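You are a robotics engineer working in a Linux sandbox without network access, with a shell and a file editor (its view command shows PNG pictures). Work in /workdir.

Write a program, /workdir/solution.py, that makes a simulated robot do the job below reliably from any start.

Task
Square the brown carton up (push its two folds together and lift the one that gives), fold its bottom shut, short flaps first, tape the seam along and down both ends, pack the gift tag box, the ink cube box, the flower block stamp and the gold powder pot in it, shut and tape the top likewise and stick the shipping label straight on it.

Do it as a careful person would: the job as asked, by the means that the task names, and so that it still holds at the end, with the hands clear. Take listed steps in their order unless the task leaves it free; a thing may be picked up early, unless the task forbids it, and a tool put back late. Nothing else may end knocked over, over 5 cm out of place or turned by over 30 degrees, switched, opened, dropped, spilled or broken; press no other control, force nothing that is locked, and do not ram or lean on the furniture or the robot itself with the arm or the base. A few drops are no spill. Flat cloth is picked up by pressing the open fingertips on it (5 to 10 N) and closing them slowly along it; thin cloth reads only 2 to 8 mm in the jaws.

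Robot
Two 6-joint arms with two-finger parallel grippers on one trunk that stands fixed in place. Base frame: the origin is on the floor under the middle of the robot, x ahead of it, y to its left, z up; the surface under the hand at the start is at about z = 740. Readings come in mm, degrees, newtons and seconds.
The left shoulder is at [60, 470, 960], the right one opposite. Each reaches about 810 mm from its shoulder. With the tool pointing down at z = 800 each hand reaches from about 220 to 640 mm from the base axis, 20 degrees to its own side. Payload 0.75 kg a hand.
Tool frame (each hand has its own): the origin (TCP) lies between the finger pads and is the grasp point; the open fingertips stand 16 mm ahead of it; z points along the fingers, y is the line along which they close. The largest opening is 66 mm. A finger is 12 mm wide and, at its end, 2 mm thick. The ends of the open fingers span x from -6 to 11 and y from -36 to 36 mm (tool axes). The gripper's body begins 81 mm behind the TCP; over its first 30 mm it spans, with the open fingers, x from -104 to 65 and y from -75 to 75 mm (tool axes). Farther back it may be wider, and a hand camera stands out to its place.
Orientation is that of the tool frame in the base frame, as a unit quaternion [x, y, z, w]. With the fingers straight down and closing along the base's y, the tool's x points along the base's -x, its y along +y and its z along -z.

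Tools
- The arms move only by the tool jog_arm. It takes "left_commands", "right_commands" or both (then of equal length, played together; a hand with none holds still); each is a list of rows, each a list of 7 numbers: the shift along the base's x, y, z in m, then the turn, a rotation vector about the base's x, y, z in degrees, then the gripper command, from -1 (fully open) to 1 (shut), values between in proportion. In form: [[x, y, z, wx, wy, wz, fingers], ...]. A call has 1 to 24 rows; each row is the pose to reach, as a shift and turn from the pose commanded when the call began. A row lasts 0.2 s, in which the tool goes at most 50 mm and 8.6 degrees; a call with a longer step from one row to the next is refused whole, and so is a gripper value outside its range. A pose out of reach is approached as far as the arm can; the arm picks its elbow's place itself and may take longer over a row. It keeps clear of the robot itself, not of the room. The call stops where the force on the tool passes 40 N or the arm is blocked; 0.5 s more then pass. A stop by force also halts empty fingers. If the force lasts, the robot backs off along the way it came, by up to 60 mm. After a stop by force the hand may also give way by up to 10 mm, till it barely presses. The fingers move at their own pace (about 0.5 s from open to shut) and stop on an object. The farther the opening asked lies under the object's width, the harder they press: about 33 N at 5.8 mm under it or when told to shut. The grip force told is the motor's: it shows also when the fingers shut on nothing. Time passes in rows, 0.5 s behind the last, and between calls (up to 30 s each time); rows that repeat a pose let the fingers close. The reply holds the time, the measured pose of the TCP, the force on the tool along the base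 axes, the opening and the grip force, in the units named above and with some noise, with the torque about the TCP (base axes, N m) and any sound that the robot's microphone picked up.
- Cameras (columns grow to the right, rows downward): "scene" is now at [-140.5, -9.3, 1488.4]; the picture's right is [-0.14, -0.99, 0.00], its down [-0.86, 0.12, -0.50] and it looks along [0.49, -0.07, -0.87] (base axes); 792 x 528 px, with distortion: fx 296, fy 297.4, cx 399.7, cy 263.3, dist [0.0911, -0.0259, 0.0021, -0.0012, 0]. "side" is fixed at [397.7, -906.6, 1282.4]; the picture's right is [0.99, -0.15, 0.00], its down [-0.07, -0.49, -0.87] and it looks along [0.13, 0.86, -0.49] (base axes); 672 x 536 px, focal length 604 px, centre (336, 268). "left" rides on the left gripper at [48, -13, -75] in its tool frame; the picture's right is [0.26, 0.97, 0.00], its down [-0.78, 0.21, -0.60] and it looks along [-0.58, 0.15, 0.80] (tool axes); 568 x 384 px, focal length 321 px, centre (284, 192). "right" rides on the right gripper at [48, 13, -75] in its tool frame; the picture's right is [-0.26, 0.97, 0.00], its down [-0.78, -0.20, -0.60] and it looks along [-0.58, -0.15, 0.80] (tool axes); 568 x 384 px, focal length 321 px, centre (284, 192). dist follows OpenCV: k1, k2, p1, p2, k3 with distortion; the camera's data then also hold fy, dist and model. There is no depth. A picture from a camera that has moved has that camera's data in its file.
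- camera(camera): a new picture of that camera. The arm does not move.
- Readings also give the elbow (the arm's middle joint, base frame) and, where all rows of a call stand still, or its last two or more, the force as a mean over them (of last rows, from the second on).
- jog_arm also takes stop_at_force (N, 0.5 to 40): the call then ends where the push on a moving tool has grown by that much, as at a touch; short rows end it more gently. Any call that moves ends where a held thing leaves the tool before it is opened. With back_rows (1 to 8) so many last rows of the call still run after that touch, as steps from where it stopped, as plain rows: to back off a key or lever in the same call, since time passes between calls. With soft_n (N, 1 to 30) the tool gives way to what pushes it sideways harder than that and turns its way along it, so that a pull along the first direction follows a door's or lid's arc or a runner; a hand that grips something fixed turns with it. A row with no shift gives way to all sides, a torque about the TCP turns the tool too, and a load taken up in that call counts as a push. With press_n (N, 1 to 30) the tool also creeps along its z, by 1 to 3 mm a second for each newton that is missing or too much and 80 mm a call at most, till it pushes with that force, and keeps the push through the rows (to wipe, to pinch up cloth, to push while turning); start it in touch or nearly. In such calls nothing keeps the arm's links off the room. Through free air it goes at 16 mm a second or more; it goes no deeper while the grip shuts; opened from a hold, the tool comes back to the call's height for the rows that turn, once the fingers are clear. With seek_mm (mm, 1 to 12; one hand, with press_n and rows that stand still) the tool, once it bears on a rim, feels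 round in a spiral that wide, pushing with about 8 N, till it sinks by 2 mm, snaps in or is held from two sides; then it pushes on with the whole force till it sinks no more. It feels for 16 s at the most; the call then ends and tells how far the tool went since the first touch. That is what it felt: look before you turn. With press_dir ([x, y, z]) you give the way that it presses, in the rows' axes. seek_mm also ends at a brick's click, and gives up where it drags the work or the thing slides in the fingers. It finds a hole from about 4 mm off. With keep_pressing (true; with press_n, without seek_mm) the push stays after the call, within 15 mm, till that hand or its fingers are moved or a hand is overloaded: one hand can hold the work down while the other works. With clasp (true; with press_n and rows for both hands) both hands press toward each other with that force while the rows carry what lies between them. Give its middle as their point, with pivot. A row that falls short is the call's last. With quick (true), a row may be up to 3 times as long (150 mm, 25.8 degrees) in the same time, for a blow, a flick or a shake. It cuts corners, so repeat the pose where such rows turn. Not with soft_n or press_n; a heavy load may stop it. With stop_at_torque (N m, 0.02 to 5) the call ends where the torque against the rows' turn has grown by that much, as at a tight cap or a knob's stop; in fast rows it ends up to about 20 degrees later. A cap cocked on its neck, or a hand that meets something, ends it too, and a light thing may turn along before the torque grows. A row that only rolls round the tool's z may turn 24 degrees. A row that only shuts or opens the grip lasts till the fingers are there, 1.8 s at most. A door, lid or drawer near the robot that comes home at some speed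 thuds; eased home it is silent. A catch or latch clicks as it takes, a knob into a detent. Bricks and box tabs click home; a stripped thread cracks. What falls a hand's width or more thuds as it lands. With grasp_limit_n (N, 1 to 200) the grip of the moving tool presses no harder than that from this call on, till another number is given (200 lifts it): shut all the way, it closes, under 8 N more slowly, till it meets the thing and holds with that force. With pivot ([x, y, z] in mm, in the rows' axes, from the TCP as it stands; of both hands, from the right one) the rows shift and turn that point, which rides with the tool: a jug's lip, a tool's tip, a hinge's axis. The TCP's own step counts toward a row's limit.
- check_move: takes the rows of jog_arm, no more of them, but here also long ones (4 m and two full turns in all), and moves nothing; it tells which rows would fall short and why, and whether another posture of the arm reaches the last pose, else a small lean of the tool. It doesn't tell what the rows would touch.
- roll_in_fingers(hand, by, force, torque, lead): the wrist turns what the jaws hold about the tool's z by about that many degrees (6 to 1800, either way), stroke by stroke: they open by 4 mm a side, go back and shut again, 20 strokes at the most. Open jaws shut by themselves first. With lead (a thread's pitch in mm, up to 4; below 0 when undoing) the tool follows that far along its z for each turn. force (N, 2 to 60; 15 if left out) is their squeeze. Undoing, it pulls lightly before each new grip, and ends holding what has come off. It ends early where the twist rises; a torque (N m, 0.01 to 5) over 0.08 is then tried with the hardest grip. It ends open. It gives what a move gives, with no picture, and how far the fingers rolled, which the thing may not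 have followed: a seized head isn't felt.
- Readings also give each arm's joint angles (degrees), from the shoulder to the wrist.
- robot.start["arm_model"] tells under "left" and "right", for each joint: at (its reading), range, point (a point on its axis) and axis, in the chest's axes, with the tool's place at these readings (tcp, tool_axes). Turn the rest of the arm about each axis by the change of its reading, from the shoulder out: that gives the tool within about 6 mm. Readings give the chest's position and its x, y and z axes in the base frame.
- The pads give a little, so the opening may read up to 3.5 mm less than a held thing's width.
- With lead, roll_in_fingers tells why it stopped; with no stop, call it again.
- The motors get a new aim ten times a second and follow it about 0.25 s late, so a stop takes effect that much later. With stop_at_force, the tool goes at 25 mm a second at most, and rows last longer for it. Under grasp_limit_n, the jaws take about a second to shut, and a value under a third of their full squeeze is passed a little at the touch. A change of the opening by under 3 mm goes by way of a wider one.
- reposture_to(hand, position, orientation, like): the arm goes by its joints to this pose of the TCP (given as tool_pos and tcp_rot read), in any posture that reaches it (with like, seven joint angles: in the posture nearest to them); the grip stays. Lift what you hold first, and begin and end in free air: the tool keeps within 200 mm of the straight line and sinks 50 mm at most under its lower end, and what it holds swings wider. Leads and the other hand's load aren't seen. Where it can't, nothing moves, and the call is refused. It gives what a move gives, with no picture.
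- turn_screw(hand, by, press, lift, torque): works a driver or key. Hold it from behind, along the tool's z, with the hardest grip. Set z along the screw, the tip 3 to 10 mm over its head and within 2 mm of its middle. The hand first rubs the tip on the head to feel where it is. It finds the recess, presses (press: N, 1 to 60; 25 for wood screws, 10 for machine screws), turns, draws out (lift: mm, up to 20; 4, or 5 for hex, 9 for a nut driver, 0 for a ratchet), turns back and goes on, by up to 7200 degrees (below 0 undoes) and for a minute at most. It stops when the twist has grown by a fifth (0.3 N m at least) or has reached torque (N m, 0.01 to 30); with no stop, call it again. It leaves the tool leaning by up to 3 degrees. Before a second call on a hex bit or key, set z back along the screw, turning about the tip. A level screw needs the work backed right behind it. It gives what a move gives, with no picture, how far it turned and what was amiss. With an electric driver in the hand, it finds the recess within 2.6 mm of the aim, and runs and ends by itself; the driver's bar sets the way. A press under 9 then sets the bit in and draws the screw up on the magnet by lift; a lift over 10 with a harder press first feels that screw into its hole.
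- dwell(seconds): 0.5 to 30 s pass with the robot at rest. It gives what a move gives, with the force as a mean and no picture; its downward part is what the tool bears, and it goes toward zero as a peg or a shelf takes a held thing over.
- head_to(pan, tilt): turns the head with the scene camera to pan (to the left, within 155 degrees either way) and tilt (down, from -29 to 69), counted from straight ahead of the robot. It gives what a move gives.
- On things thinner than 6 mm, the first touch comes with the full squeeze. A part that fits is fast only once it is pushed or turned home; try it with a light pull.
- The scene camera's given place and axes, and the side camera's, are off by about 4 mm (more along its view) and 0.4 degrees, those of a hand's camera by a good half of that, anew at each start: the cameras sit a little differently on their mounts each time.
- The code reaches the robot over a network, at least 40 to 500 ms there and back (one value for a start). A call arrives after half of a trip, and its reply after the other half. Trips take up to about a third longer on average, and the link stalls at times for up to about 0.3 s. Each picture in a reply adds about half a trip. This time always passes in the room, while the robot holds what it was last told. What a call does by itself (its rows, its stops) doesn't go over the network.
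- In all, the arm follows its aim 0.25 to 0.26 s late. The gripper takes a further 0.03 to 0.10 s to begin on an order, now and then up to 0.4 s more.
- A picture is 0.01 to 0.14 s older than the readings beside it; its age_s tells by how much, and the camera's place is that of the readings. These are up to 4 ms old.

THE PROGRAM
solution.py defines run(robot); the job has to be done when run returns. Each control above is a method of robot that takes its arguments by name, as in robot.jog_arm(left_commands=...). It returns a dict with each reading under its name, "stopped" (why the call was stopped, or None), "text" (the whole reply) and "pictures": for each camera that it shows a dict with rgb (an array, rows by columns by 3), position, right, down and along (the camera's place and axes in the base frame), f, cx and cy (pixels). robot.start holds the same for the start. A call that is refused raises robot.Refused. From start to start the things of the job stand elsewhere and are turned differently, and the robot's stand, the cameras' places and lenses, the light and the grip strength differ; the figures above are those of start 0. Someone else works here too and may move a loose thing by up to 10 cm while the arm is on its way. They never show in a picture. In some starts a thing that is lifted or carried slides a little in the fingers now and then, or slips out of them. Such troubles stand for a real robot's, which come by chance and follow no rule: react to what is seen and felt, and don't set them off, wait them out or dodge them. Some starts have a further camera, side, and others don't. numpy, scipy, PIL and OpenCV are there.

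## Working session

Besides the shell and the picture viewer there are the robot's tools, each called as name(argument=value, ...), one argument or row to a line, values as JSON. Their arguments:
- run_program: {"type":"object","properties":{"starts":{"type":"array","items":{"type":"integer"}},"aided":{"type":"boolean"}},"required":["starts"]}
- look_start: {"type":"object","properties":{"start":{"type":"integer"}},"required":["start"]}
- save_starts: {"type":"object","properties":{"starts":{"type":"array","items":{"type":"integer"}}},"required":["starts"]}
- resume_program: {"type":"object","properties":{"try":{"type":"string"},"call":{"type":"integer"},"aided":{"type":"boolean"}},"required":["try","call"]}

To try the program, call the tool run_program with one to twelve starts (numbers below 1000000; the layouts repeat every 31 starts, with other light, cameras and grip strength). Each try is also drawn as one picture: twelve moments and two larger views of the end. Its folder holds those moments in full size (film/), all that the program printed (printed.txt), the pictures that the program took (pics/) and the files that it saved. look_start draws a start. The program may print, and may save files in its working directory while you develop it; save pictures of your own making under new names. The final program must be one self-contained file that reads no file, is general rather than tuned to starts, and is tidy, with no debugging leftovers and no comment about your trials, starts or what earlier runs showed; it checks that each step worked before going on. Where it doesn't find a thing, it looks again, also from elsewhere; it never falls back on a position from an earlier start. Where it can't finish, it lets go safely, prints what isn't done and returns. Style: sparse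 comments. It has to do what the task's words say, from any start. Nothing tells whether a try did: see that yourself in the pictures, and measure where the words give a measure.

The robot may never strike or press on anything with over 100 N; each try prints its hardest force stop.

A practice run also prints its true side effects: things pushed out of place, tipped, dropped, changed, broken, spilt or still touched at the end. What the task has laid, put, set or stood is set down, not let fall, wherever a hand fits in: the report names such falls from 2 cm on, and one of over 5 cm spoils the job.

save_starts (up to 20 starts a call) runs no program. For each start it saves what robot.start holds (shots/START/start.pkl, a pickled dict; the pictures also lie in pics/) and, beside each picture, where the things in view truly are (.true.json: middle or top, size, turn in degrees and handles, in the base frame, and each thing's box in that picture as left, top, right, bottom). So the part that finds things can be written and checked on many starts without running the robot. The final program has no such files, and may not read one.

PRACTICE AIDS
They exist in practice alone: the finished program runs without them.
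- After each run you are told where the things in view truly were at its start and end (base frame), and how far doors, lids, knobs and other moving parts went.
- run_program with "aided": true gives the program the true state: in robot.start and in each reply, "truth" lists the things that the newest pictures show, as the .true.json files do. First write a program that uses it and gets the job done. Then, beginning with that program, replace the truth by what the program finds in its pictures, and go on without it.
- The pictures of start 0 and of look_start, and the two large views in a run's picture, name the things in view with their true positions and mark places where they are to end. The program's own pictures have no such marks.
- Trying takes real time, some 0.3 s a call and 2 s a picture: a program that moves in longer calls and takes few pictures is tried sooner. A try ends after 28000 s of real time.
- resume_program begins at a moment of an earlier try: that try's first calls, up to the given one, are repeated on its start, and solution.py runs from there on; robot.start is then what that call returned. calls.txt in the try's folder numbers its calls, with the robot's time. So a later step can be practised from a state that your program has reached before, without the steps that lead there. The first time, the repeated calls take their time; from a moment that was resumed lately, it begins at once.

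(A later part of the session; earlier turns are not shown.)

```bash
cd /workdir; cat src/c_space.py src/e_carton.py
```

```text
# ---------------------------------------------------------------- keeping clear

def block(pose, low, high):
    """A box given by two corners in a frame, as (frame of its middle, half sizes)."""
    low, high = vec(*low), vec(*high)
    return Pose(pose((low + high) / 2), pose.R), np.abs(high - low) / 2


def hand_balls(hand, width, cargo):
    """Balls (x, y, z, radius) in the tool frame that cover the cargo, the fingers and then the hand's body."""
    balls = [] if cargo is None else list(cargo)
    for z in (13, 4, -8, -22, -38, -55, -72):
        radius = min(2.5 + (16 - z) * 0.16, 12)
        spread = min(6 + (16 - z) * 0.3, 27) - radius
        balls += [(1.5 + a * spread, b * (width / 2 + radius - 1), z, radius) for a in (-1, 1) for b in (-1, 1)]
    balls += [(x, y, -97, 16) for x in (-8, 10) for y in np.linspace(-61, 61, 7)]
    s = SIDE[hand]
    balls += [(52, 13 * s, -92, 15), (32, 13 * s, -100, 10), (-10, 0, -135, 29), (-5, 0, -168, 29), (0, 0, -200, 33),
              (-55, 0, -138, 17), (-88, -6, -126, 26), (-88, 6, -126, 26)]
    return np.array(balls, float)


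BODY = 22


def arm_balls(arm, q, local):
    tool, _, points = chain(arm.hand, q)
    forearm = points[3] + np.linspace(0.12, 1, 9)[:, None] * (points[2] - points[3])
    return arm.base(np.r_[tool(local[:, :3]), forearm]), np.r_[local[:, 3], 38, 40, 38, np.full(6, 30.0)]


def obstacles(rig, without):
    """(name, frame, half sizes) of each block of the room and of the things."""
    return [(name, *part) for name, thing in rig.things.items() if name not in without
            for part in (thing if isinstance(thing, list) else thing.blocks())]


class Space:
    """What one arm has to keep clear of; its fingers and cargo may meet what is named in touching."""

    def __init__(self, rig, hand, without=(), touching=(), other=True, width=66, cargo=None):
        self.hand, self.arm = hand, rig[hand]
        self.local = hand_balls(hand, width, self.arm.cargo if cargo is None else cargo)
        self.names, frames, halves = zip(*obstacles(rig, without))
        self.axes, self.middles = np.array([f.R for f in frames]), np.array([f.p @ f.R for f in frames])
        self.halves = np.array(halves)
        self.allowed = np.outer(np.isin(self.names, touching), np.arange(len(self.local) + 9) < len(self.local) - BODY)
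        mate = rig[HANDS[hand == "left"]]
        self.other = arm_balls(mate, mate.q, hand_balls(mate.hand, mate.width, mate.cargo)) if other else None

    def gaps(self, q):
        """The distance to each block and to the other arm."""
        centres, radii = arm_balls(self.arm, q, self.local)
        out = np.abs(centres @ self.axes - self.middles[:, None]) - self.halves[:, None]
        gaps = np.linalg.norm(np.maximum(out, 0), axis=2) + np.minimum(out.max(2), 0) - radii
        gaps = np.where(self.allowed, 999, gaps).min(1)
        if self.other is None:
            return gaps
        return np.r_[gaps, (cdist(centres, self.other[0]) - radii[:, None] - self.other[1]).min()]

    def detour(self, q, other, rng):
        """Random joint angles near q: with the hand drawn back and up, or some joints on their way to other."""
        if rng.random() < 0.4:
            return q + ((other - q) * rng.random(6) + rng.normal(vec(0, -12, -8, 0, 0, 0), 14)) * rng.uniform(0.2, 1)
        pose = forward(self.hand, q)
        shift = (-pose.R[:, 2] * rng.uniform(0, 90) + EZ * rng.uniform(0, 90) + rng.normal(0, 20, 3)
                 + unit(SHOULDER[self.hand] - pose.p) * rng.uniform(0, 70))
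        via = inverse(self.hand, pose + shift * rng.uniform(0.3, 1), q)
        if via is not None and rng.random() < 0.4:
            via[3:] += (other - via)[3:] * rng.random(3)
        return via

    def route(self, start, goal, margin=25.0):
        """Joint angles to pass through; the margin shrinks near ends that are themselves close to something."""
        ends = [(q, self.gaps(q)) for q in (start, goal)]

        def free(a, b):
            way = joint_line(a, b, 14)
            for q in way[np.argsort(-np.arange(len(way)) * 0.618 % 1)]:
                need = np.min([g - 2 + 0.15 * np.abs((q - e) * LEVER).sum() for e, g in ends], axis=0)
                if (self.gaps(q) < np.minimum(need, margin)).any():
                    return False
            return True

        if free(start, goal):
            return [goal]
        rng = np.random.default_rng(0)
        trees = [[[start]], [[goal]]]
        for attempt in range(1500):
            if attempt % 300 == 299:
                margin = max(margin * 0.7, 8)
            side = int(len(trees[0]) > len(trees[1])) if rng.random() < 0.7 else rng.integers(2)
            path = trees[side][rng.integers(len(trees[side]))]
            via = self.detour(path[-1], (goal, start)[side], rng)
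            if via is None or abs(via[4]) < 12 or room(via) < 3 or not free(path[-1], via):
                continue
            trees[side].append(path + [via])
            for mate in sorted(trees[1 - side], key=lambda p: len(p) + rng.random())[:4] + trees[1 - side][-2:]:
                if free(via, mate[-1]):
                    whole = path + [via] + mate[::-1]
                    whole = whole[::-1] if side else whole
                    short = [start]
                    while len(whole) > 1:
                        whole = whole[next(i for i in range(len(whole) - 1, 0, -1)
                                           if i == 1 or free(whole[0], whole[i])):]
                        short.append(whole[0])
                    return short[1:]
        raise Failed(f"no free way for the {self.hand} arm")


LEVER = vec(7, 6, 5, 2, 3, 1)


def joint_line(a, b, step):
    """Joint angles from a to b; where the wrist passes through straight, the other joints wait."""
    corners = [a, b]
    if a[4] * b[4] < 0:
        middle = a + (b - a) * a[4] / (a[4] - b[4])
        corners[1:1] = [middle + np.eye(6)[4] * 11 * np.sign(end[4]) for end in (a, b)]
    out = []
    for a, b in zip(corners, corners[1:]):
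        count = int(max(np.abs((b - a) * LEVER).sum() / step, np.abs(b - a).max() / 8)) + 1
        out += [a + (b - a) * t for t in np.arange(1, count + 1) / count]
    return np.array(out)


def follow(hand, q, poses):
    """The joint angles along straight moves through poses, and the least room to limits and wrist flips."""
    track, least = [q], room(q)
    for a, b in zip(poses, poses[1:]):
        far, angle = a.apart(b)
        count = int(max(far / 20, angle / 8)) + 1
        for t in np.arange(1, count + 1) / count:
            q = inverse(hand, a.towards(b, t), track[-1])
            if q is None:
                return track, -1
            least = min(least, room(q), 35 - np.abs(q - track[-1]).max(), abs(q[4]) + 2)
            track.append(q)
    return track, least


def runs(arm, poses):
    """The ways in which an arm can follow poses."""
    poses = [arm.base.inv() @ pose for pose in poses]
    found = (follow(arm.hand, q, poses) for q in postures(arm.hand, poses[0]))
    return (run for run in found if run[1] > 1)


def posture_for(rig, hand, poses):
    """The posture in which to begin a run of poses, or None; of the roomy ones, the nearest."""
    rated = [(min(least, 15) - np.abs(track[0] - rig[hand].q).sum() / 50, track[0]) for track, least in runs(rig[hand], poses)]
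    return max(rated, key=lambda r: r[0])[1] if rated else None


def travel(rig, hand, *poses, grip=None, margin=25.0):
    """Goes through free air to the first pose, in a posture that suits the poses after it."""
    arm = rig[hand]
    goal = posture_for(rig, hand, poses)
    require(goal is not None, f"the {hand} arm does not reach {np.round(poses[0].p)}")
    grip = arm.grip if grip is None else grip
    route = [arm.goal] + Space(rig, hand, width=max(arm.width, 33 * (1 - grip))).route(arm.goal, goal, margin)
    arm.trim = np.zeros(6)
    rig.play({hand: [(q, grip, NOTHING) for a, b in zip(route, route[1:]) for q in joint_line(a, b, 55)]}, 1)
    if np.abs(arm.q - goal).max() > 20:
        rig.swing(hand, poses[0], goal)


def park(rig, *hands):
    for hand in hands:
        if rig[hand].target.apart(rest_pose(hand))[0] > 5:
            travel(rig, hand, rest_pose(hand))


# ---------------------------------------------------------------- choosing among ways

def ease(rig, hand, poses, load=None, strain=12.9, clear=12.0, without=("carton",), touching=("table",), **held):
    """How easily an arm runs through poses: 1 with room to spare, below 0 not at all."""
    best, space = -1, None
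    for track, least in runs(rig[hand], poses):
        space = space or Space(rig, hand, without, touching, False, **held)
        track = track[::2] + track[-1:]
        gap = min(space.gaps(q).min() for q in track)
        torque = max(abs(weight_torque(hand, q, load)[1]) for q in track)
        best = max(best, min(least / 12, (gap + 3) / (clear + 3), (strain - torque) / 1.2))
        if best >= 1:
            break
    return best


def choose(options, rate, purpose):
    """The first option whose ratings all reach 1, else the one whose worst rating is best."""
    best, chosen = 0, None
    for option in options:
        least = 1
        for rating in rate(option):
            least = min(least, rating)
            if least <= best:
                break
        else:
            best, chosen = least, option
            if best == 1:
                break
    require(chosen is not None, f"there is no room {purpose}")
    return chosen


def spots(x, y, z, yaws, reach=130, step=20):
    """Level frames round a favourite place; the nearer ones and the first yaws come first."""
    offsets = np.arange(-(reach // step), reach // step + 1) * step
    ranked = sorted((np.hypot(a, b) + 2 * abs(yaw - yaws[0]), a, b, yaw) for a in offsets for b in offsets
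                    for yaw in yaws if np.hypot(a, b) <= reach)
    return [Pose((x + a, y + b, z), rz(yaw)) for _, a, b, yaw in ranked]


def footprints(rig, *without):
    """Points round the foot of all that stands on the table."""
    return np.concatenate([pose(rectangle(*half[:2], 0, 12)[:, 0])
                           for _, pose, half in obstacles(rig, ("table", "carton") + without)])


def floor_gap(points, pose, half):
    """How far a level rectangle keeps from the points."""
    out = np.abs(pose.local(points)[..., :2]) - half
    return (np.linalg.norm(np.maximum(out, 0), axis=-1) + np.minimum(out.max(-1), 0)).min(-1)


def overhang(rig, pose, half):
    """How far a level rectangle sticks out over the mat's near rim."""
    return -MAT[0] - rig.mat.local(pose(rectangle(*half, 0)[:, 0]))[:, 0].min()


# ---------------------------------------------------------------- the carton's shape

LENGTH, WIDTH, CARD, FLAP = 105.0, 75.0, 3.5, 75.0
SHORT, LONG = ((1, 0), (-1, 0)), ((0, 1), (0, -1))


def hinge_of(n):
    """Half the box's size along the wall's normal n, the hinge's height and half the flap's width."""
    return (LENGTH, 42.0, WIDTH - 3) if n[0] else (WIDTH, 46.0, LENGTH - 3)


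class Carton:
    """The squared carton. Its frame has x along the seam and z towards the end being worked on."""

    def __init__(self, pose):
        self.pose, self.shear = pose, 0.0
        self.flaps = {(n, end): 0.0 for n in SHORT + LONG for end in (1, -1)}

    @staticmethod
    def hinge(n, angle, end=1):
        """A flap's frame on its hinge: x runs out along the flap, z out of its outer face."""
        half, height, _ = hinge_of(n)
        out, up = vec(*n, 0), EZ * end
        along, normal = up * cos(angle) - out * sin(angle), out * cos(angle) + up * sin(angle)
        return Pose(out * half + up * height, np.column_stack([along, np.cross(normal, along), normal]))

    def flap(self, n, angle):
        return self.pose @ self.hinge(n, angle)

    def plates(self):
        walls = {n: block(self.hinge(n, 0), (-2 * hinge_of(n)[1], -hinge_of(n)[2] - 5, 0),
                          (0, hinge_of(n)[2] + 5, CARD)) for n in SHORT + LONG}
        flaps = {(n, end): block(self.hinge(n, angle, end), (0, -hinge_of(n)[2], 0), (FLAP, hinge_of(n)[2], CARD))
                 for (n, end), angle in self.flaps.items()}
        return {**walls, **flaps}

    def blocks(self):
        return [(self.pose @ pose, half) for pose, half in self.plates().values()]

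    def fit(self, views, reach, swing, loose):
        """Fits the pose and, within loose degrees, the flaps at the worked end. Returns the fitted copy."""
        plates = self.plates()
        x, y, z = LENGTH + CARD - 1, WIDTH + CARD - 1, CARD / 2
        corners = np.concatenate([wire((a, b, -44), (a, b, 44)) for a in (-x, x) for b in (-y, y)])
        skew = np.eye(3) + np.outer(EY, EX) * sin(self.shear)
        parts, angles = [Part([corners @ skew], blocks=plates.values())], {}
        for (n, end), angle in self.flaps.items():
            half = hinge_of(n)[2]
            rim, fold = wire((0, half, z), (FLAP, half, z), (FLAP, -half, z), (0, -half, z)), wire((0, half, z), (0, -half, z))
            off = np.arange(-(loose // 3), loose // 3 + 1) * 3.0 if end > 0 else np.zeros(1)
            angles[n, end] = angle + off
            weights = [np.r_[np.ones(len(rim)), np.full(len(fold), min(1, abs(a) / 40))] for a in angle + off]
            parts.append(Part([self.hinge(n, a, end)(np.r_[rim, fold]) @ skew for a in angle + off], weights,
                              3 * (off / (loose + 1)) ** 2, [b for key, b in plates.items() if key != (n, end)]))
        edges = [Edges(v, self.pose.p, 190 + reach, "brown") for v in views]
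        pose, shapes, quality, count = match(edges, self.pose, parts, reach, swing)
        fitted = copy.copy(self)
        fitted.pose = pose
        fitted.flaps = {key: angles[key][k] for key, k in zip(self.flaps, shapes[1:])}
        return fitted, quality, count
```

```bash
cd /workdir; cat src/f_things.py src/h_close.py src/z_run.py
```

```text
# ---------------------------------------------------------------- the other things

def inside(X, Y, x, y):
    return (np.abs(X) <= x) & (np.abs(Y) <= y)


def band(X, Y, x, y, low, high):
    """The strip from low to high mm outside a rectangle."""
    return inside(X, Y, x + high, y + high) & ~inside(X, Y, x + low, y + low)


def ring(X, Y, low, high):
    return (np.hypot(X, Y) >= low) & (np.hypot(X, Y) <= high)


class Thing:
    """A loose thing. Its frame is level at height z; its pattern lies top above that."""

    name, z, top, yaws, swing, near_colour, pose = "", TABLE, 0.0, range(0, 180, 10), 12, None, None

    def blocks(self):
        return [(self.pose @ pose, half) for pose, half in self.solids()]

    def refine(self, views, pose, reach, swing, plane=WORLD.R):
        """The fitted pose, and the share of the outline that the pictures bear out."""
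        wires = self.wires()
        edges = [Edges(v, pose.p, np.abs(wires).max() + 25 + reach, self.near_colour) for v in views]
        pose, _, quality, count = match(edges, pose, [Part([wires], blocks=self.solids())], reach, swing, plane)
        return pose, quality * min(1, count / (0.4 * len(wires)))

    def guesses(self, view, near, reach):
        score, pose = search(view, self.z + self.top, self.pattern, self.yaws, near, reach)
        return [(pose - EZ * self.top, 8, self.swing)] if score > 0.05 else []

    def find(self, views, near, reach):
        """Looks for the thing within reach of a place and takes its pose, if it is there."""
        guesses = [guess for view in views for guess in self.guesses(view, near, reach)]
        if self.pose is not None:
            guesses.insert(0, (self.pose, 12, min(self.swing, 10)))
        fits = [self.refine(views, *guess) for guess in guesses]
        pose, quality = max(fits, key=lambda fit: fit[1], default=(None, 0))
        if quality > 0.45:
            self.pose = pose
        return quality > 0.45


class Good(Thing):
    """Something to pack; it stands on the order board."""

    z = TABLE + 8

    def __init__(self, name, size, colour):
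        self.name, self.size, self.colour, self.top = name, vec(*size), colour, size[2]
        self.round = size[0] == size[1]
        if self.round or colour == "dark":
            self.yaws, self.swing = [0], 0 if self.round else 90

    def solids(self):
        x, y, z = self.size / 2
        return [block(WORLD, (-x, -y, 0), (x, y, 2 * z))]

    def pattern(self, X, Y):
        x, y, _ = self.size / 2
        if self.round:
            return [("white", ring(X, Y, 0, x - 4)), ("not white or teal or purple", ring(X, Y, x + 4, x + 14))] * 2
        if self.colour == "dark":
            return [("not light", ring(X, Y, 4, 12))] * 2 + [("brown or white", inside(X, Y, x, y))] + [
                ("light", ring(X - 19 * cos(a), Y - 19 * sin(a), 0, 3.5)) for a in range(0, 360, 45)]
        return [("white", inside(X, Y, x - 9, y - 8)), (self.colour, band(X, Y, x, y, -5, 1)),
                ("not white", band(X, Y, x, y, 2, 11)), ("white or " + self.colour, inside(X, Y, x, y))]

    def wires(self):
        x, y, z = self.size / 2
        if self.round:
            return circle(0, 0, 2 * z, x)
        return np.concatenate([rectangle(x, y, 2 * z, 5), rectangle(x, y, 0, 14)]
                              + [wire((a, b, 0), (a, b, 2 * z)) for a in (-x, x) for b in (-y, y)])


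class Gun(Thing):
    """The tape gun, lying on its side: x runs from the handle's middle towards the roller."""

    name, z, top, yaws = "tape gun", TABLE + 29, 24.0, range(0, 360, 10)
    ROLL, ROLLER = vec(130.5, 25, 0), vec(231, -32, 0)
    BALLS = np.array([(x, 0, 0, 19) for x in range(-50, 70, 22)]
                     + [(128 + 27 * cos(a), 25 + 27 * sin(a), 0, 30) for a in range(0, 360, 45)]
                     + [(185, 0, 0, 26), (205, -24, -12, 15), (205, -24, 12, 15)]
                     + [(230, -37, z, 12) for z in (-14, 0, 14)], float)

    def solids(self):
        roll = [block(Pose(self.ROLL, rz(a)), (-53, -22, -29), (53, 22, 24)) for a in range(0, 180, 45)]
        return roll + [block(WORLD, (-60, -11, -29), (72, 11, 15)), block(WORLD, (170, -50, -29), (245, 10, 24))]

    def pattern(self, X, Y):
        x, y, _ = self.ROLL
        return [("teal", ring(X - x, Y - y, 0, 28)), ("brown", ring(X - x, Y - y, 41, 52)),
                ("teal", inside(X - 5, Y, 58, 10))]

    def wires(self):
        x, y, _ = self.ROLL
        return np.concatenate([circle(x, y, 25, 55), circle(x, y, 25, 38), rectangle(65, 11, 15, 7) + EX * 5.5])


class Label(Thing):
    """The shipping label on its feeder: x runs from its free end into the feeder."""

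    name, z, near_colour, yaws = "shipping label", TABLE + 75, "white", range(0, 360, 10)
    HALF = (57, 38)

    def solids(self):
        return [block(WORLD, (-33, -60, -75), (85, 60, 0))]

    def pattern(self, X, Y):
        rim = band(X, Y, *self.HALF, 5, 17)
        return [("white", inside(X, Y, *self.HALF)), ("white", band(X, Y, *self.HALF, -7, 0)), ("not white", rim),
                ("not brown", rim & (X > -30)), ("dark", rim & (X > -30))]

    def wires(self):
        return rectangle(*self.HALF, 0, 5)


class Flat(Thing):
    """The carton before it is squared, in the frame of its front wall, which lies underneath."""

    name = "carton"
    MIDDLE, HALF = Pose((75, 0, 0), np.eye(3)), (180, 121)

    def __init__(self, mat):
        self.mat, self.angle = mat, 2.0

    def solids(self):
        return [block(WORLD, (-105, -121, 0), (105 + 150 * cos(self.angle), 121, 4 + 150 * sin(self.angle)))]

    @staticmethod
    def outline(angle):
        """The upper two walls with their flaps, when the short walls have risen by angle."""
        fold = vec(-105, 0, 5) + vec(cos(angle), 0, sin(angle)) * 150
        slope = vec(cos(angle), 0, sin(angle))
        run = [(-slope * 150, 0), (-slope * 150, 117), (-slope * 3, 117), (-slope * 3, 44), (EX * 3, 44), (EX * 3, 121),
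               (EX * 210, 121), (EX * 210, 0)]
        return np.concatenate([wire(*[fold + p + EY * s * y for p, y in run], step=9.1) for s in (1, -1)])

    def find(self, views, near=None, reach=None):
        """It is what covers the mat; the slots between the upper flaps tell its ends apart."""
        starts = [] if self.pose is None else [self.pose]
        xs = np.arange(-400, 401, 4.0)
        X, Y = np.meshgrid(xs, xs, indexing="ij")
        points = grid(self.mat + EZ * 5, xs, xs)
        cover = np.nan_to_num(views[0].sample(views[0].brown - 2 * views[0].green, points)) * inside(X, Y, *(MAT - 4))
        best = (0.35, [])
        for yaw in range(0, 180, 3):
            kernel = inside(X * cos(yaw) + Y * sin(yaw), Y * cos(yaw) - X * sin(yaw), *self.HALF)[45:-45, 45:-45]
            score = cv2.filter2D(cover, -1, kernel / kernel.sum(), borderType=cv2.BORDER_CONSTANT)
            i, j = np.unravel_index(score.argmax(), score.shape)
            if score[i, j] > best[0]:
                best = (score[i, j], [Pose(points[i, j] - EZ * 5, self.mat.R @ rz(yaw + k)) @ self.MIDDLE.inv()
                                      for k in (0, 180)])
        angles = np.arange(1.0, 60, 1.5) if self.angle > 5 else np.array([self.angle])
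        lower = np.concatenate([wire((-105, s * 121, 2), (102, s * 121, 2)) for s in (1, -1)])
        parts = [Part([self.outline(a) for a in angles])]
        if self.angle > 5:
            parts.append(Part([lower], blocks=self.solids()))
        fits = []
        for start in starts + best[1]:
            edges = [Edges(view, start(self.MIDDLE.p), 270, "brown") for view in views]
            pose, shapes, quality, count = match(edges, start, parts, *((30, 8) if self.angle > 5 else (10, 4)))
            fits.append(((quality - 0.3) * count, quality, pose, angles[shapes[0]]))
        _, quality, pose, angle = max(fits, key=lambda fit: fit[0], default=(0, 0, None, 0))
        self.fits = [round(f[0]) for f in fits]
        if quality > 0.42:
            self.pose, self.angle = pose, angle
        return quality > 0.42


def the_goods():
    return [Good("ink cube box", (104, 38, 26), "purple"), Good("gift tag box", (84, 52, 30), "teal"),
            Good("flower block stamp", (62, 42, 27), "dark"), Good("gold powder pot", (48, 48, 41), "white")]


# ---------------------------------------------------------------- finding things

def furniture(rig, view):
    """Blocks for the robot's own stand, the instruction sheet and the trays."""
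    room = [block(WORLD, (-300, -700, 600), (175, 700, 835))]
    room += [block(Pose(SHOULDER[h], rz(a)), (-85, -35, -130), (85, 35, 40)) for h in HANDS for a in range(0, 180, 45)]
    beyond = grid(rig.mat, np.arange(190, 450, 4.0), np.arange(-500, 500, 4.0))
    for pixels in blobs(view.sample(view.colour("white"), beyond) > 0.5, 1200)[:1]:
        P = rig.mat.local(beyond[tuple(pixels.T)])
        foot = P[P[:, 0] < P[:, 0].min() + 70]
        x, (low, high) = foot[:, 0].min() - 5, np.percentile(foot[:, 1], (0, 100))
        room += [block(rig.mat, (x + back, low, 0), (x + 220, high, z)) for back, z in ((0, 60), (30, 140), (70, 300))]
    around = grid(rig.mat + EZ * 45, np.arange(-200, 500, 4.0), np.arange(-720, 720, 4.0))
    cloth = cv2.morphologyEx((view.sample(view.colour("teal or purple"), around) > 0.5).astype(np.uint8),
                             cv2.MORPH_OPEN, disc(9))
    for pixels in blobs(cloth, 700):
        P = rig.mat.local(around[tuple(pixels.T)])
        room.append(block(rig.mat, (*P.min(0)[:2] - 25, 0), (*P.max(0)[:2] + 20, 70)))
    return room


def outlooks(rig, hand, spot):
    """Pictures of a place: by the scene camera, by a hand's camera from above, and with the head turned."""
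    yield [rig.look("scene")]
    for pitch, yaw in ((85, 0), (65, 30), (65, -30)):
        pose = survey_pose(hand, spot, SIDE[hand] * heading(spot - SHOULDER[hand]) + yaw, pitch, 0, 360)
        if rig[hand].cargo is None and ease(rig, hand, [pose], without=(), touching=()) > 0.5:
            travel(rig, hand, pose, grip=OPEN)
            yield [rig.look(hand)]
    park(rig, hand)
    rig.call("head_to", pan=float(heading(spot - vec(-140, 0, 0))), tilt=50)
    view = rig.look("scene")
    rig.call("head_to", pan=2, tilt=50)
    yield [view]


def seek(rig, hand, thing, near, reach):
    found = any(thing.find(views, near, reach) for views in outlooks(rig, hand, near))
    require(found, f"the {thing.name} was not found")


def survey(rig):
    """Calibrates on the mat and finds everything on the table."""
    calibrate(rig)
    view = rig.look("scene")
    rig.things = {"table": [block(rig.mat, (-MAT[0] - 35, -1200, -140), (900, 1200, 0))], "room": furniture(rig, view)}
    goods = the_goods()
    for thing in [Flat(rig.mat), Gun(), Label()] + goods:
        hand = "left" if thing in goods or thing.name == "carton" else "right"
        near = rig.mat.p if thing.name == "carton" else rig.mat(20, -SIDE[hand] * 370, 0)
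        if not thing.find([view], near, 360):
            seek(rig, hand, thing, near, 360)
        rig.things[thing.name] = thing
    rig.things["board"] = [block(Pose(good.pose.p, goods[0].pose.R), (-72, -42, -8), (72, 42, 0)) for good in goods]


def close_in(rig, hand, thing, plan, grip, margin=20.0):
    """Brings a hand before a thing and looks whether that is still there.

    plan gives the hand's poses in the thing's frame, the waiting pose first. Returns them in the room's."""
    for _ in range(4):
        before, poses = thing.pose, plan()
        travel(rig, hand, *[before @ pose for pose in poses], grip=grip, margin=margin)
        rig.settle(hand, within=1.5)
        if not thing.find([rig.look(hand), rig.look("scene")], before.p, 130):
            park(rig, hand)
            seek(rig, hand, thing, before.p, 200)
        elif isinstance(thing, Good) and abs(wrap(thing.pose.yaw - before.yaw)) > 90:
            thing.pose = thing.pose @ Pose(NOTHING, rz(180))
        far, angle = before.apart(thing.pose)
        if far < 12 and angle < 10 and rig[hand].target.apart(before @ poses[0])[0] < 5:
            return [thing.pose @ pose for pose in poses]
    raise Failed(f"the {thing.name} did not stay where it was")


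def track(rig, loose=0, reach=25, shapes=()):
    """Fits the carton, or the likeliest of other shapes that it may have taken, to new pictures."""
    box = rig.things["carton"]
    views = [rig.look("scene")]
    fits = [box.fit(views, reach, reach / 2, loose)]
    if fits[0][1] < 0.47:
        views += [rig.look(hand) for hand in HANDS]
        fits = [shape.fit(views, wide, wide / 2.5, loose) for shape in (box, *shapes) for wide in (reach, 60, 120)]
    fitted, quality, count = max(fits, key=lambda fit: (fit[1] - 0.3) * fit[2])
    require(quality > 0.36 and count > 60, "the carton is not as it should be")
    box.pose, box.flaps = fitted.pose, fitted.flaps
    return box


# ---------------------------------------------------------------- folding the flaps

SHORT_WAY = ((-75, 75), (-52, 62), (-30, 54), (0, 56), (25, 58), (50, 55), (80, 48), (102, 44))


def on_short(hand, angle, r):
    """A hand's tips on the outside of the short flap at its own end, in the carton's frame."""
    return tip_at(Carton.hinge((SIDE[hand], 0), angle)(r, 0, 8), aim(8 if hand == "left" else 175, 30))


def over_shorts(x, z):
    """The open left hand upright between the long flaps, with a finger for each short one."""
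    return tip_at((x, 0, z), aim(90))


def edge_grip(n, angle):
    """A pinch on a long flap's side edge: the back one's by the right hand, the front one's by the left."""
    hinge, inward = Carton.hinge(n, angle), -n[1] * EX
    z = inward * cos(20) - hinge.R[:, 0] * sin(20)
    return Pose(hinge(52, 0, CARD / 2) - inward * 90, frame(z, np.cross(hinge.R[:, 0], inward)))


def over_seam(z, y=0.0):
    """The open left hand with a finger for each long flap."""
    return tip_at((-45, y, z), aim(0, 45))


def folding(n, start, end):
    return [edge_grip(n, a) for a in np.linspace(start, end, int(abs(end - start) / 16) + 2)]


def closing_ease(rig, U, start):
    yield ease(rig, "left", [U @ over_shorts(-28, 132), U @ over_shorts(0, 37)])
    for hand, n in (("right", BACK), ("left", FRONT)):
        yield ease(rig, hand, [U @ pose for pose in [edge_grip(n, start).ahead(-45)] + folding(n, start, 70)])
        yield ease(rig, hand, [U @ on_short(hand, *p) for p in SHORT_WAY if p[0] > start - 31])
    yield ease(rig, "left", [U @ over_seam(125, -20), U @ over_seam(53, -20)])


def pinch_flap(rig, hand, n, *further):
    """Takes a long flap by its side edge; further are the hand's later poses. Returns the flap's angle."""
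    box = rig.things["carton"]
    for _ in range(3):
        grip = box.pose @ edge_grip(n, box.flaps[n, 1])
        travel(rig, hand, grip.ahead(-45), grip, *further, grip=opening(40), margin=15)
        track(rig, 15)
        far, angle = grip.apart(box.pose @ edge_grip(n, box.flaps[n, 1]))
        if far < 20:
            grip = box.pose @ edge_grip(n, box.flaps[n, 1])
            rig.go(hand, grip.ahead(-35), grip, speed=12)
            rig.jaws(hand, SHUT)
            return box.flaps[n, 1]
    raise Failed("a long flap could not be pinched")


def let_go_of_flap(rig, hand):
    rig.jaws(hand, opening(16))
    rig.go(hand, rig[hand].target.ahead(-55), speed=12)


def fold_long_flaps(rig):
    """The right hand holds its short flap down. Ends with the left hand pressing all four flaps shut."""
    box = rig.things["carton"]
    box.flaps[RIGHT, 1] = 100
    travel(rig, "left", box.pose @ over_shorts(-28, 132), box.pose @ over_shorts(0, 37), grip=OPEN, margin=12)
    U = track(rig, 15).pose
    rig.go("left", U @ over_shorts(-28, 120))
    rig.settle("left", within=1)
    rig.go("left", *[U @ over_shorts(*p) for p in ((-28, 100), (-22, 75), (-10, 50), (0, 44), (0, 37))], speed=8)
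    rig.go("right", U @ on_short("right", 60, 48), U @ on_short("right", 60, 48).ahead(-80), speed=15)
    box.flaps[LEFT, 1] = box.flaps[RIGHT, 1] = 95

    angle = pinch_flap(rig, "right", BACK, *[U @ edge_grip(BACK, a) for a in (0, 35, 70)])
    U = box.pose
    rig.go("right", *[U @ pose for pose in folding(BACK, angle, 42)], speed=8, push=-EZ * 3)
    box.flaps[BACK, 1] = 42
    rig.go("left", rig["left"].target + U.R @ vec(0, -8, 35), speed=12)
    start = U @ edge_grip(FRONT, box.flaps[FRONT, 1])
    later = [U @ edge_grip(FRONT, a) for a in (0, 35, 70)]
    travel(rig, "left", start.ahead(-45), start, *later, grip=opening(40), margin=15)
    rig.go("right", *[U @ pose for pose in folding(BACK, 42, 70)], speed=8, push=-EZ * 4)
    box.flaps[BACK, 1], box.flaps[LEFT, 1], box.flaps[RIGHT, 1] = 70, 90, 90

    angle = pinch_flap(rig, "left", FRONT, *later)
    V = box.pose
    rig.go("left", *[V @ pose for pose in folding(FRONT, angle, 72)], speed=8, push=-EZ * 3)
    rig.go("left", *[V @ pose for pose in folding(FRONT, 72, 42)], speed=8)
    let_go_of_flap(rig, "left")
    box.flaps[FRONT, 1] = 30
    travel(rig, "left", V @ over_seam(128, -24), V @ over_seam(53, -20), grip=OPEN, margin=15)
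    V = track(rig, 15).pose
    rig.go("left", V @ over_seam(118, -26), V @ over_seam(92, -22), V @ over_seam(80, -18), speed=10, push=-EZ * 3)
    let_go_of_flap(rig, "right")
    rig.go("left", V @ over_seam(53, -12), speed=8, push=-EZ * 20)
    box.flaps[BACK, 1] = box.flaps[FRONT, 1] = 87
    track(rig, 30)


def fold_flaps(rig):
    """Both hands fold the short flaps in together; the long ones follow."""
    box = rig.things["carton"]
    way = [p for p in SHORT_WAY if p[0] > min(box.flaps[LEFT, 1], box.flaps[RIGHT, 1]) - 40]
    for h in HANDS:
        poses = [box.pose @ on_short(h, *p) for p in way]
        travel(rig, h, poses[0].ahead(-20), *poses, grip=SHUT, margin=15)
    U = track(rig, 15).pose
    rig.move(*[{h: U @ on_short(h, *p) for h in HANDS} for p in way], speed=10)
    box.shear = 0
    rig.go("left", U @ on_short("left", 60, 50), U @ on_short("left", 60, 50).ahead(-60), speed=15)
    box.flaps[LEFT, 1] = 55
    fold_long_flaps(rig)


# ---------------------------------------------------------------- the job

STEPS = [("find the things", survey), ("square the carton", square_carton), ("stand it up", stand_up),
         ("fold the bottom", fold_flaps), ("take the tape gun", take_gun), ("bring it to taping", bring_to_taping),
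         ("tape the bottom", tape_seam), ("turn the carton over", turn_over), ("spread the flaps", spread_flaps),
         ("pack the goods", pack_goods), ("fold the top", fold_flaps), ("take the tape gun", take_gun),
         ("bring it to taping", bring_to_taping), ("tape the top", tape_seam), ("bring it to labelling", bring_to_labelling),
         ("stick the label on", stick_label)]


def run(robot):
    rig = Rig(robot)
    for i, (name, step) in enumerate(STEPS):
        try:
            step(rig)
        except (Failed, robot.Refused) as trouble:
            print(f"Not done, because {trouble}:", ", ".join(name for name, _ in STEPS[i:]))
            return
```

```bash
cd /workdir; cat src/i_tape.py src/j_pack.py src/k_label.py
```

```text
# ---------------------------------------------------------------- taping

TOP = 46 + CARD
# The roller's way: place along the seam, height over the top, the gun's slope, push along the seam and push up.
UP_THE_WALL = ((122, -60, 82, -16, 0), (122, -10, 82, -16, 0), (119, 4, 82, -13, 0), (112, 12, 82, -9, -4), (95, 13, 80, -4, -8))
ALONG = ((-5, 13, 75, -4, -8), (-90, 13, 55, -4, -8))
DOWN_THE_WALL = ((-106, 13, 45, -2, -7), (-116, 8, 38, 0, -6), (-121, -4, 33, 6, -3), (-122, -20, 30, 10, -2), (-122, -50, 30, 10, -2))
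CUT = ((-122, -50, 52, 10, -2), (-150, -50, 52, 0, 0), (-155, 60, 60, 0, 0))


def rolling(s, z, slope, *_):
    """The gun with its roller in the seam's plane, in the carton's frame."""
    R = ry(slope) @ rx(90)
    return Pose(vec(s, 0, TOP + z) - R @ Gun.ROLLER, R)


def on_back_flap(z):
    return tip_at((0, 58, z), aim(-58, 33))


def hooking(U, s, far):
    """The left hand's tips reach over the carton and pull its front wall, at s, towards its middle."""
    touch = vec(s, -WIDTH - 7, 34)
    end = touch + unit([-s, WIDTH + 7, 0]) * far
    way = (touch + (0, -22, 32), touch + (0, -22, 0), touch, end, end + (0, -20, 0), end + (0, -20, 45))
    return [U @ tip_at(p, aim(-28, 45)) for p in way]


def carry_gun(rig, hold):
    """hold is the hand's pose in the gun's frame."""
    arm, gun = rig["right"], hold.inv()
    arm.load, arm.contact = (0.4, gun(110, 10, 0)), gun(Gun.ROLLER)
    arm.cargo = np.c_[gun(Gun.BALLS[:, :3]), Gun.BALLS[:, 3]]
    arm.hold = hold


def take_gun(rig):
    gun, arm = rig.things["tape gun"], rig["right"]

    def plan():
        options = [Pose((57, 0, -1), ry(-lean) @ aim(180)) for lean in (45, 40, 35, 30)]
        arm.hold = choose(options, lambda hold: [ease(rig, "right", [gun.pose @ hold + EZ * 60, gun.pose @ hold], clear=5,
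                                                      without=(gun.name,), width=44)], "to take the tape gun")
        return [arm.hold + EZ * 60, arm.hold]

    _, grip = close_in(rig, "right", gun, plan, opening(44))
    rig.go("right", grip + EZ * 38)
    rig.settle("right")
    rig.go("right", grip, speed=10)
    rig.jaws("right", SHUT, 4)
    require(14 < arm.width < 28, "the tape gun was not gripped")
    carry_gun(rig, Pose(gun.pose.local(arm.pose.p) * vec(1, 0, 1), arm.hold.R))
    arm.held = rig.things.pop("tape gun")
    rig.go("right", grip + EZ * 110, speed=15)


def put_gun_back(rig):
    arm = rig["right"]
    rest = arm.held.pose @ arm.hold
    travel(rig, "right", rest + EZ * 80, rest)
    rig.go("right", rest + EZ * 15)
    rig.settle("right")
    rig.go("right", rest - EZ * 2, speed=4)
    arm.load = None
    rig.go("right", rest)
    rig.jaws("right", opening(44))
    rig.things["tape gun"], arm.held, arm.cargo, arm.contact = arm.held, None, None, TIP
    rig.go("right", rest + EZ * 70)


def dragging(start, end, angle):
    return [start.towards(end, t) @ edge_grip(FRONT, angle) + EZ * 5 for t in np.linspace(0, 1, 6)]


def taping_ease(rig, U):
    arm = rig["right"]
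    yield (115 - overhang(rig, U, BOX_HALF)) / 70
    yield ease(rig, "right", [U @ rolling(*p) @ arm.hold for p in ((145, -60, 82), UP_THE_WALL[0])], arm.load, 12.4, 4)
    way = ((175, 60, 82),) + UP_THE_WALL + ALONG + DOWN_THE_WALL + CUT
    yield ease(rig, "right", [U @ rolling(*p) @ arm.hold for p in way], arm.load, 13.6, 4)
    yield ease(rig, "left", [U @ over_seam(125), U @ over_seam(53)])
    yield ease(rig, "left", [U @ on_back_flap(85).ahead(-20), U @ on_back_flap(51)])
    yield ease(rig, "left", hooking(U, 0, 85), strain=13.6)


def bring_to_taping(rig):
    """The left hand drags the carton by a long flap to where the right arm is strong enough for the gun."""
    box, feet, arm = rig.things["carton"], footprints(rig), rig["right"]

    def rate(U):
        yield floor_gap(feet, U, BOX_HALF) / 20
        yield from taping_ease(rig, U)
        yield ease(rig, "left", dragging(box.pose, U, 45))

    U = choose(spots(425, -115, box.pose.p[2], (-35, -45, -25, -55), 100), rate, "to tape the carton")
    way = ((175, 60, 82),) + UP_THE_WALL + ALONG + DOWN_THE_WALL
    travel(rig, "right", *[U @ rolling(*p) @ arm.hold for p in way])
    rig.go("left", box.pose @ over_seam(125, -12), speed=12)
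    box.flaps[BACK, 1] = box.flaps[FRONT, 1] = 45
    track(rig, 21)
    angle = pinch_flap(rig, "left", FRONT, *dragging(box.pose, U, box.flaps[FRONT, 1]))
    rig.go("left", *dragging(box.pose, U, angle), U @ edge_grip(FRONT, angle), speed=12)
    box.pose = U
    let_go_of_flap(rig, "left")


def lay_tape(rig):
    """The left hand holds the flaps down while the gun goes up one end, along the seam and down the other."""
    box, arm = rig.things["carton"], rig["right"]
    travel(rig, "left", box.pose @ over_seam(125), box.pose @ over_seam(53), grip=OPEN, margin=15)
    U = track(rig, 15).pose
    rig.go("left", U @ over_seam(120))
    rig.settle("left", within=1)
    rig.go("left", U @ over_seam(80), push=-EZ * 5, speed=10)
    rig.go("left", U @ over_seam(53), push=-EZ * 20, speed=8)
    box.flaps[BACK, 1] = box.flaps[FRONT, 1] = 87
    U = track(rig, 30).pose

    def roll(*way, **options):
        rig.move(*[{"right": (U @ rolling(*p) @ arm.hold, None, U.R[:, 0] * p[3] + EZ * p[4])} for p in way], **options)

    roll((150, 20, 82, 0, 0), (145, -60, 82, 0, 0))
    rig.settle("right")
    roll((125, -60, 82, 0, 0), *UP_THE_WALL, speed=4)
    roll(ALONG[0], speed=7)
    rig.go("left", rig["left"].target + EZ * 40, speed=10)
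    travel(rig, "left", U @ on_back_flap(85).ahead(-20), U @ on_back_flap(51), grip=SHUT, margin=15)
    rig.go("left", U @ on_back_flap(70))
    rig.go("left", U @ on_back_flap(51), push=-EZ * 18, speed=6)
    roll(ALONG[1], speed=7)
    roll(*DOWN_THE_WALL, speed=4)
    roll(*CUT[:2], speed=5, spin=3)
    roll(CUT[2])
    rig.go("left", rig["left"].target + EZ * 50)
    travel(rig, "right", Pose((480, -340, 900), rz(-20)) @ rolling(0, -TOP, 60) @ arm.hold)
    track(rig, 30)


def clear_gun_place(rig):
    """The left hand pulls the carton away from where the gun belongs."""
    box, arm = rig.things["carton"], rig["right"]
    home = np.concatenate([pose(rectangle(*half[:2], 0, 12)[:, 0]) for pose, half in arm.held.blocks()])
    for _ in range(6):
        U = box.pose
        if floor_gap(home, U, BOX_HALF) > 18:
            return
        goal = unit(U.R.T @ vec(440 - U.p[0], 150, 0))
        strokes = []
        for s in sorted((0, 20, 35, 50, 60), key=lambda s: -unit([-s, WIDTH + 7, 0]) @ goal):
            way = U.R @ unit([-s, WIDTH + 7, 0])
            far = next((d for d in range(0, 85, 5) if floor_gap(home, U + way * d, BOX_HALF) > 34), 85)
            strokes.append((hooking(U, s, far), U + way * far))
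        poses, end = choose(strokes, lambda stroke: [1.5 * ease(rig, "left", stroke[0], strain=13.6)], "to pull the carton")
        travel(rig, "left", *poses, grip=SHUT, margin=12)
        rig.go("left", *poses[1:], speed=10)
        box.pose = end
        track(rig, reach=35)
    raise Failed("the tape gun's place could not be cleared")


def tape_seam(rig):
    lay_tape(rig)
    clear_gun_place(rig)
    put_gun_back(rig)


# ---------------------------------------------------------------- carrying the carton between the hands

CORNER = vec(LENGTH + CARD, -WIDTH - CARD, 0)


def clasp(hand, tilt, gap, z, roll):
    """An open hand round one of two opposite corners, in the carton's frame."""
    inward = -SIDE[hand] * unit([1, -1, 0])
    return tip_at(SIDE[hand] * CORNER + inward * (33 - gap) + EZ * z, aim(heading(inward), tilt, roll))


def carry(rig, ends, route, rate_end, z, roll):
    """Takes the carton by two corners to the first good one of ends.

    route(start, tilt, *end) gives the carton's poses, each with the hands' tilt."""
    box, feet = rig.things["carton"], footprints(rig)

    def poses(hand, way):
        apart = [pose @ clasp(hand, tilt, 42, z, roll) for pose, tilt in (way[0], way[-1])]
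        return apart[:1] + [pose @ clasp(hand, tilt, 0, z, roll) for pose, tilt in way] + apart[1:]

    def rate(option):
        yield (floor_gap(feet, option[0], BOX_HALF) + 5) / 35
        for h in HANDS:
            yield ease(rig, h, poses(h, route(box.pose, tilt, *option)), strain=13.4, clear=6)
        yield from rate_end(option[0])

    tilt = choose((32, 40, 48, 56), lambda tilt: (ease(rig, h, poses(h, [(box.pose, tilt)]), strain=13.4) for h in HANDS),
                  "to clasp the carton")
    option = choose(ends, rate, "to move the carton")
    for h in HANDS:
        travel(rig, h, *poses(h, route(box.pose, tilt, *option)), grip=OPEN)
    way = route(track(rig).pose, tilt, *option)
    rig.move({h: box.pose @ clasp(h, tilt, 14, z, roll) for h in HANDS}, speed=10)
    rig.settle(*HANDS)
    stops = [{h: (pose @ clasp(h, tilt, 0, z, roll), None, -SIDE[h] * 11 * pose.R @ unit(CORNER)) for h in HANDS}
             for pose, tilt in way]
    rig.move(stops[0], speed=4)
    rig.move(*stops[1:-1], speed=12)
    rig.move(stops[-1], speed=6)
    rig.move({h: poses(h, way)[-1] for h in HANDS}, speed=8)
    box.pose = option[0]


def turn_over(rig):
    """Turns the carton about its diagonal and sets it on its taped bottom."""
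    box, axle = rig.things["carton"], Pose(-EZ * 16, rz(heading(CORNER)))

    def route(start, tilt, end, sense):
        down, high = end @ Pose(NOTHING, rx(180)), Pose((430, end.p[1] - 20, 925), rz(-75))
        return ([(start, tilt), (start + EZ * 30, tilt - 5)]
                + [(high @ Pose(NOTHING, rx(sense * a)) @ axle.inv(), 15 * cos(a)) for a in range(0, 181, 15)]
                + [(down + EZ * 25, -30), (down + EZ * 2, -34)])

    ends = [(U, sense) for U in spots(425, 35, ON_END, (-100, -90, -110), 100) for sense in (1, -1)]
    carry(rig, ends, route, lambda U: closing_ease(rig, U, -50), -16, 180)
    box.flaps = {(n, end): 0 if end > 0 else 90 for n, end in box.flaps}
    track(rig, 9)


# ---------------------------------------------------------------- packing

PLACES = {"gift tag box": (-57, 19, 0, 90, 8), "ink cube box": (47, -24, 0, 78, 0),
          "flower block stamp": (40, 39, 90, 72, 0), "gold powder pot": (-45, -45, -90, 78, 0)}


def spread_flaps(rig):
    """Bends the top flaps outwards, opposite ones together, to make room for the hand."""
    box = rig.things["carton"]
    for pair, inset, slopes in (((LEFT, RIGHT), 30, ((-85, 60), (70, 60))), ((BACK, FRONT), 22, ((-75, 58), (65, 58)))):
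        def hands(angle, r, gap):
            return {h: tip_at(box.flap(n, angle)(r, 0, -gap), aim(*slope)) for h, n, slope in zip(HANDS, pair, slopes)}

        out = [(0, 105, 30), (0, 62, inset), (-15, 62, 7), (-30, 62, 5), (-45, 60, 4), (-60, 58, 4), (-85, 54, 3), (-105, 52, 3)]
        for h in HANDS:
            travel(rig, h, *[hands(*p)[h] for p in out], grip=SHUT, margin=15)
        track(rig)
        rig.move(*[hands(*p) for p in out], speed=10)
        rig.move(*[hands(*p) for p in ((-70, 60, 4), (-40, 75, 10), (-25, 115, 10))], speed=15)
        box.flaps.update({(n, 1): -54 for n in pair})
    park(rig, "right")
    track(rig, 24)


def lowering(box, place):
    """A thing's poses on its way down to its place in the carton."""
    x, y, yaw = place
    inner, end = (Pose((*box.pose(a, b, 0)[:2], TABLE + 2 * CARD), box.pose.R @ rz(yaw)) for a, b in ((0.8 * x, 0.75 * y), (x, y)))
    return [inner + EZ * 110, inner + EZ * 68, end + EZ * 42, end + EZ * 12, end]


def pack(rig, good):
    box, arm = rig.things["carton"], rig["left"]
    x, y, yaw, pitch, off = PLACES[good.name]
    length, width, height = good.size

    def grips():
        away = heading(good.pose.p - SHOULDER["left"]) - good.pose.yaw
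        turns = [away + a for a in (0, 30, -30, 60, -60, 90, -90)] if good.round else sorted((0, 180), key=lambda a: abs(wrap(a - away)))
        return [(a, tip_at((off, 0, height - 15), rx(lean) @ aim(0, pitch - less))) for less, lean in
                ((0, 0), (8, 0), (0, 8), (0, -8), (8, 8), (8, -8), (16, 0), (8, 16), (8, -16), (24, 0)) for a in turns]

    def rate(option):
        grip = good.pose @ Pose(NOTHING, rz(option[0])) @ option[1]
        yield ease(rig, "left", [grip + EZ * 60, grip], strain=13.6, clear=2, without=(good.name,),
                   touching=("table", "board"), width=min(66, width + 16))
        yield ease(rig, "left", [pose @ option[1] for pose in lowering(box, (x, y, yaw))], strain=13.6, clear=0,
                   without=(good.name, "carton"), width=width)

    def plan():
        a, arm.hold = choose(grips(), rate, f"to grip the {good.name}")
        grip = Pose(NOTHING, rz(a)) @ arm.hold
        return [grip + EZ * 60, grip]

    above, grip = close_in(rig, "left", good, plan, opening(min(66, width + 16)))
    rig.go("left", above - EZ * 25)
    rig.settle("left", within=1)
    rig.go("left", grip, speed=12)
    rig.jaws("left", SHUT)
    require(abs(arm.width - width + 2) < 5, f"the {good.name} was not gripped")
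    arm.held = rig.things.pop(good.name)
    arm.cargo = np.array([(*arm.hold.local((s, 0, height / 2)), width / 2) for s in np.linspace(-0.5, 0.5, 4) * (length - width)])
    rig.go("left", grip + EZ * 70, speed=15)
    travel(rig, "left", *[pose @ arm.hold for pose in lowering(box, (x, y, yaw))], margin=15)
    way = lowering(track(rig), (x, y, yaw))
    rig.go("left", *[pose @ arm.hold for pose in way[:-1]], speed=12)
    rig.settle("left", within=1)
    rig.go("left", way[-1] @ arm.hold, speed=5)
    rig.jaws("left", opening(width + 7))
    good.pose, good.z = way[-1], way[-1].p[2]
    rig.things[good.name], arm.held, arm.cargo = good, None, None
    rig.go("left", way[-1] @ arm.hold + EZ * 25, way[0] @ arm.hold + EZ * 10, speed=15)
    rig.look("left")


def pack_goods(rig):
    for name in PLACES:
        pack(rig, rig.things[name])
    for name in PLACES:
        del rig.things[name]


# ---------------------------------------------------------------- the label

LABEL_PLACE = Pose((0, -24, TOP), rz(180))
LAYING = ((-18, 100, 20), (-18, 68, 20), (-20, 55, 20), (-30, 40, 22), (-38, 20, 26), (-42, 4, 30))


def peeling(yaw, pitch):
    """The right hand's poses in the label's frame: before its free end, on it, and drawing it off."""
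    grip = tip_at((-42, 0, -1), aim(yaw, pitch, 90))
    return [grip - rz(yaw) @ EX * 32, grip] + [grip + shift for shift in ((-8, 0, 12), (-25, 0, 35), (-40, 0, 70), (-45, 0, 115))]


def laying(yaw, s, z, tilt):
    """The right hand with the label's end at s and z in the frame of the label's place."""
    return tip_at((s, 0, z), ry(tilt) @ aim(yaw, 0, 90))


def dab(s, z):
    return tip_at((s, 0, z), aim(180, 55))


def label_pinch(rig):
    label = rig.things["shipping label"]
    options = [(yaw, pitch) for pitch in (20, 27, 34) for yaw in (0, -15, 15, -30, 30)] + [(-45, 27), (45, 27), (-45, 36), (0, 45)]
    return choose(options, lambda pinch: [ease(rig, "right", [label.pose @ pose for pose in peeling(*pinch)], clear=4,
                                               touching=(label.name,), width=22)], "to take the label")


def bring_to_labelling(rig):
    yaw, _ = label_pinch(rig)

    def route(start, tilt, end):
        return [(start, tilt)] + [(start.towards(end, t) + EZ * 4, tilt) for t in (0, 0.33, 0.66, 1)] + [(end, tilt)]

    def rate(U):
        place = U @ LABEL_PLACE
        yield ease(rig, "right", [place @ laying(yaw, *p) for p in LAYING + ((-120, 50, 30),)], clear=4, width=12)
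        yield ease(rig, "left", [place @ dab(100, 80), place @ dab(35, 0), place @ dab(-50, 0)])

    carry(rig, [(U,) for U in spots(430, 10, ON_END, (-80, -70, -90), 100)], route, rate, 12, 0)
    track(rig)


def stick_label(rig):
    box, label, arm = rig.things["carton"], rig.things["shipping label"], rig["right"]
    way = close_in(rig, "right", label, lambda: peeling(*label_pinch(rig)), opening(22), 10)
    pinch = heading(label.pose.R.T @ way[1].R[:, 2])
    rig.go("right", way[0])
    rig.settle("right", within=1)
    rig.go("right", way[1], speed=8)
    rig.jaws("right", SHUT)
    rig.go("right", *way[2:], speed=10)
    arm.cargo = np.array([(*laying(pinch, -42, 0, 0).local((x, y, 0)), 14) for x in (-30, -5, 20, 45) for y in (-26, 0, 26)])
    place = box.pose @ LABEL_PLACE
    travel(rig, "right", *[place @ laying(pinch, *p) for p in LAYING])
    travel(rig, "left", place @ dab(100, 80), place @ dab(0, 0), grip=opening(40))
    place = track(rig).pose @ LABEL_PLACE
    rig.go("right", place @ laying(pinch, *LAYING[0]))
    rig.settle("right", within=1)
    rig.go("right", *[place @ laying(pinch, *p) for p in LAYING[1:]], speed=6)

    def press(s):
        rig.move({"left": place @ dab(s, 14)}, {"left": (place @ dab(s, 1), None, -EZ * 10)}, speed=8)

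    rig.go("left", place @ dab(35, 25))
    press(35)
    rig.go("left", place @ dab(35, 14))
    press(5)
    rig.go("right", place @ laying(pinch, -40, 8, 30), grip=opening(12), hold=3)
    rig.go("right", place @ laying(pinch, -75, 8, 30), speed=4)
    arm.cargo = None
    rig.go("right", place @ laying(pinch, -120, 50, 30))
    for before, s in ((5, -25), (-25, -47)):
        rig.go("left", place @ dab(before, 14))
        press(s)
    rig.go("left", place @ dab(-47, 20), place @ dab(60, 110))
    rig.look("left")
    park(rig, *HANDS)
    rig.look("scene")
```

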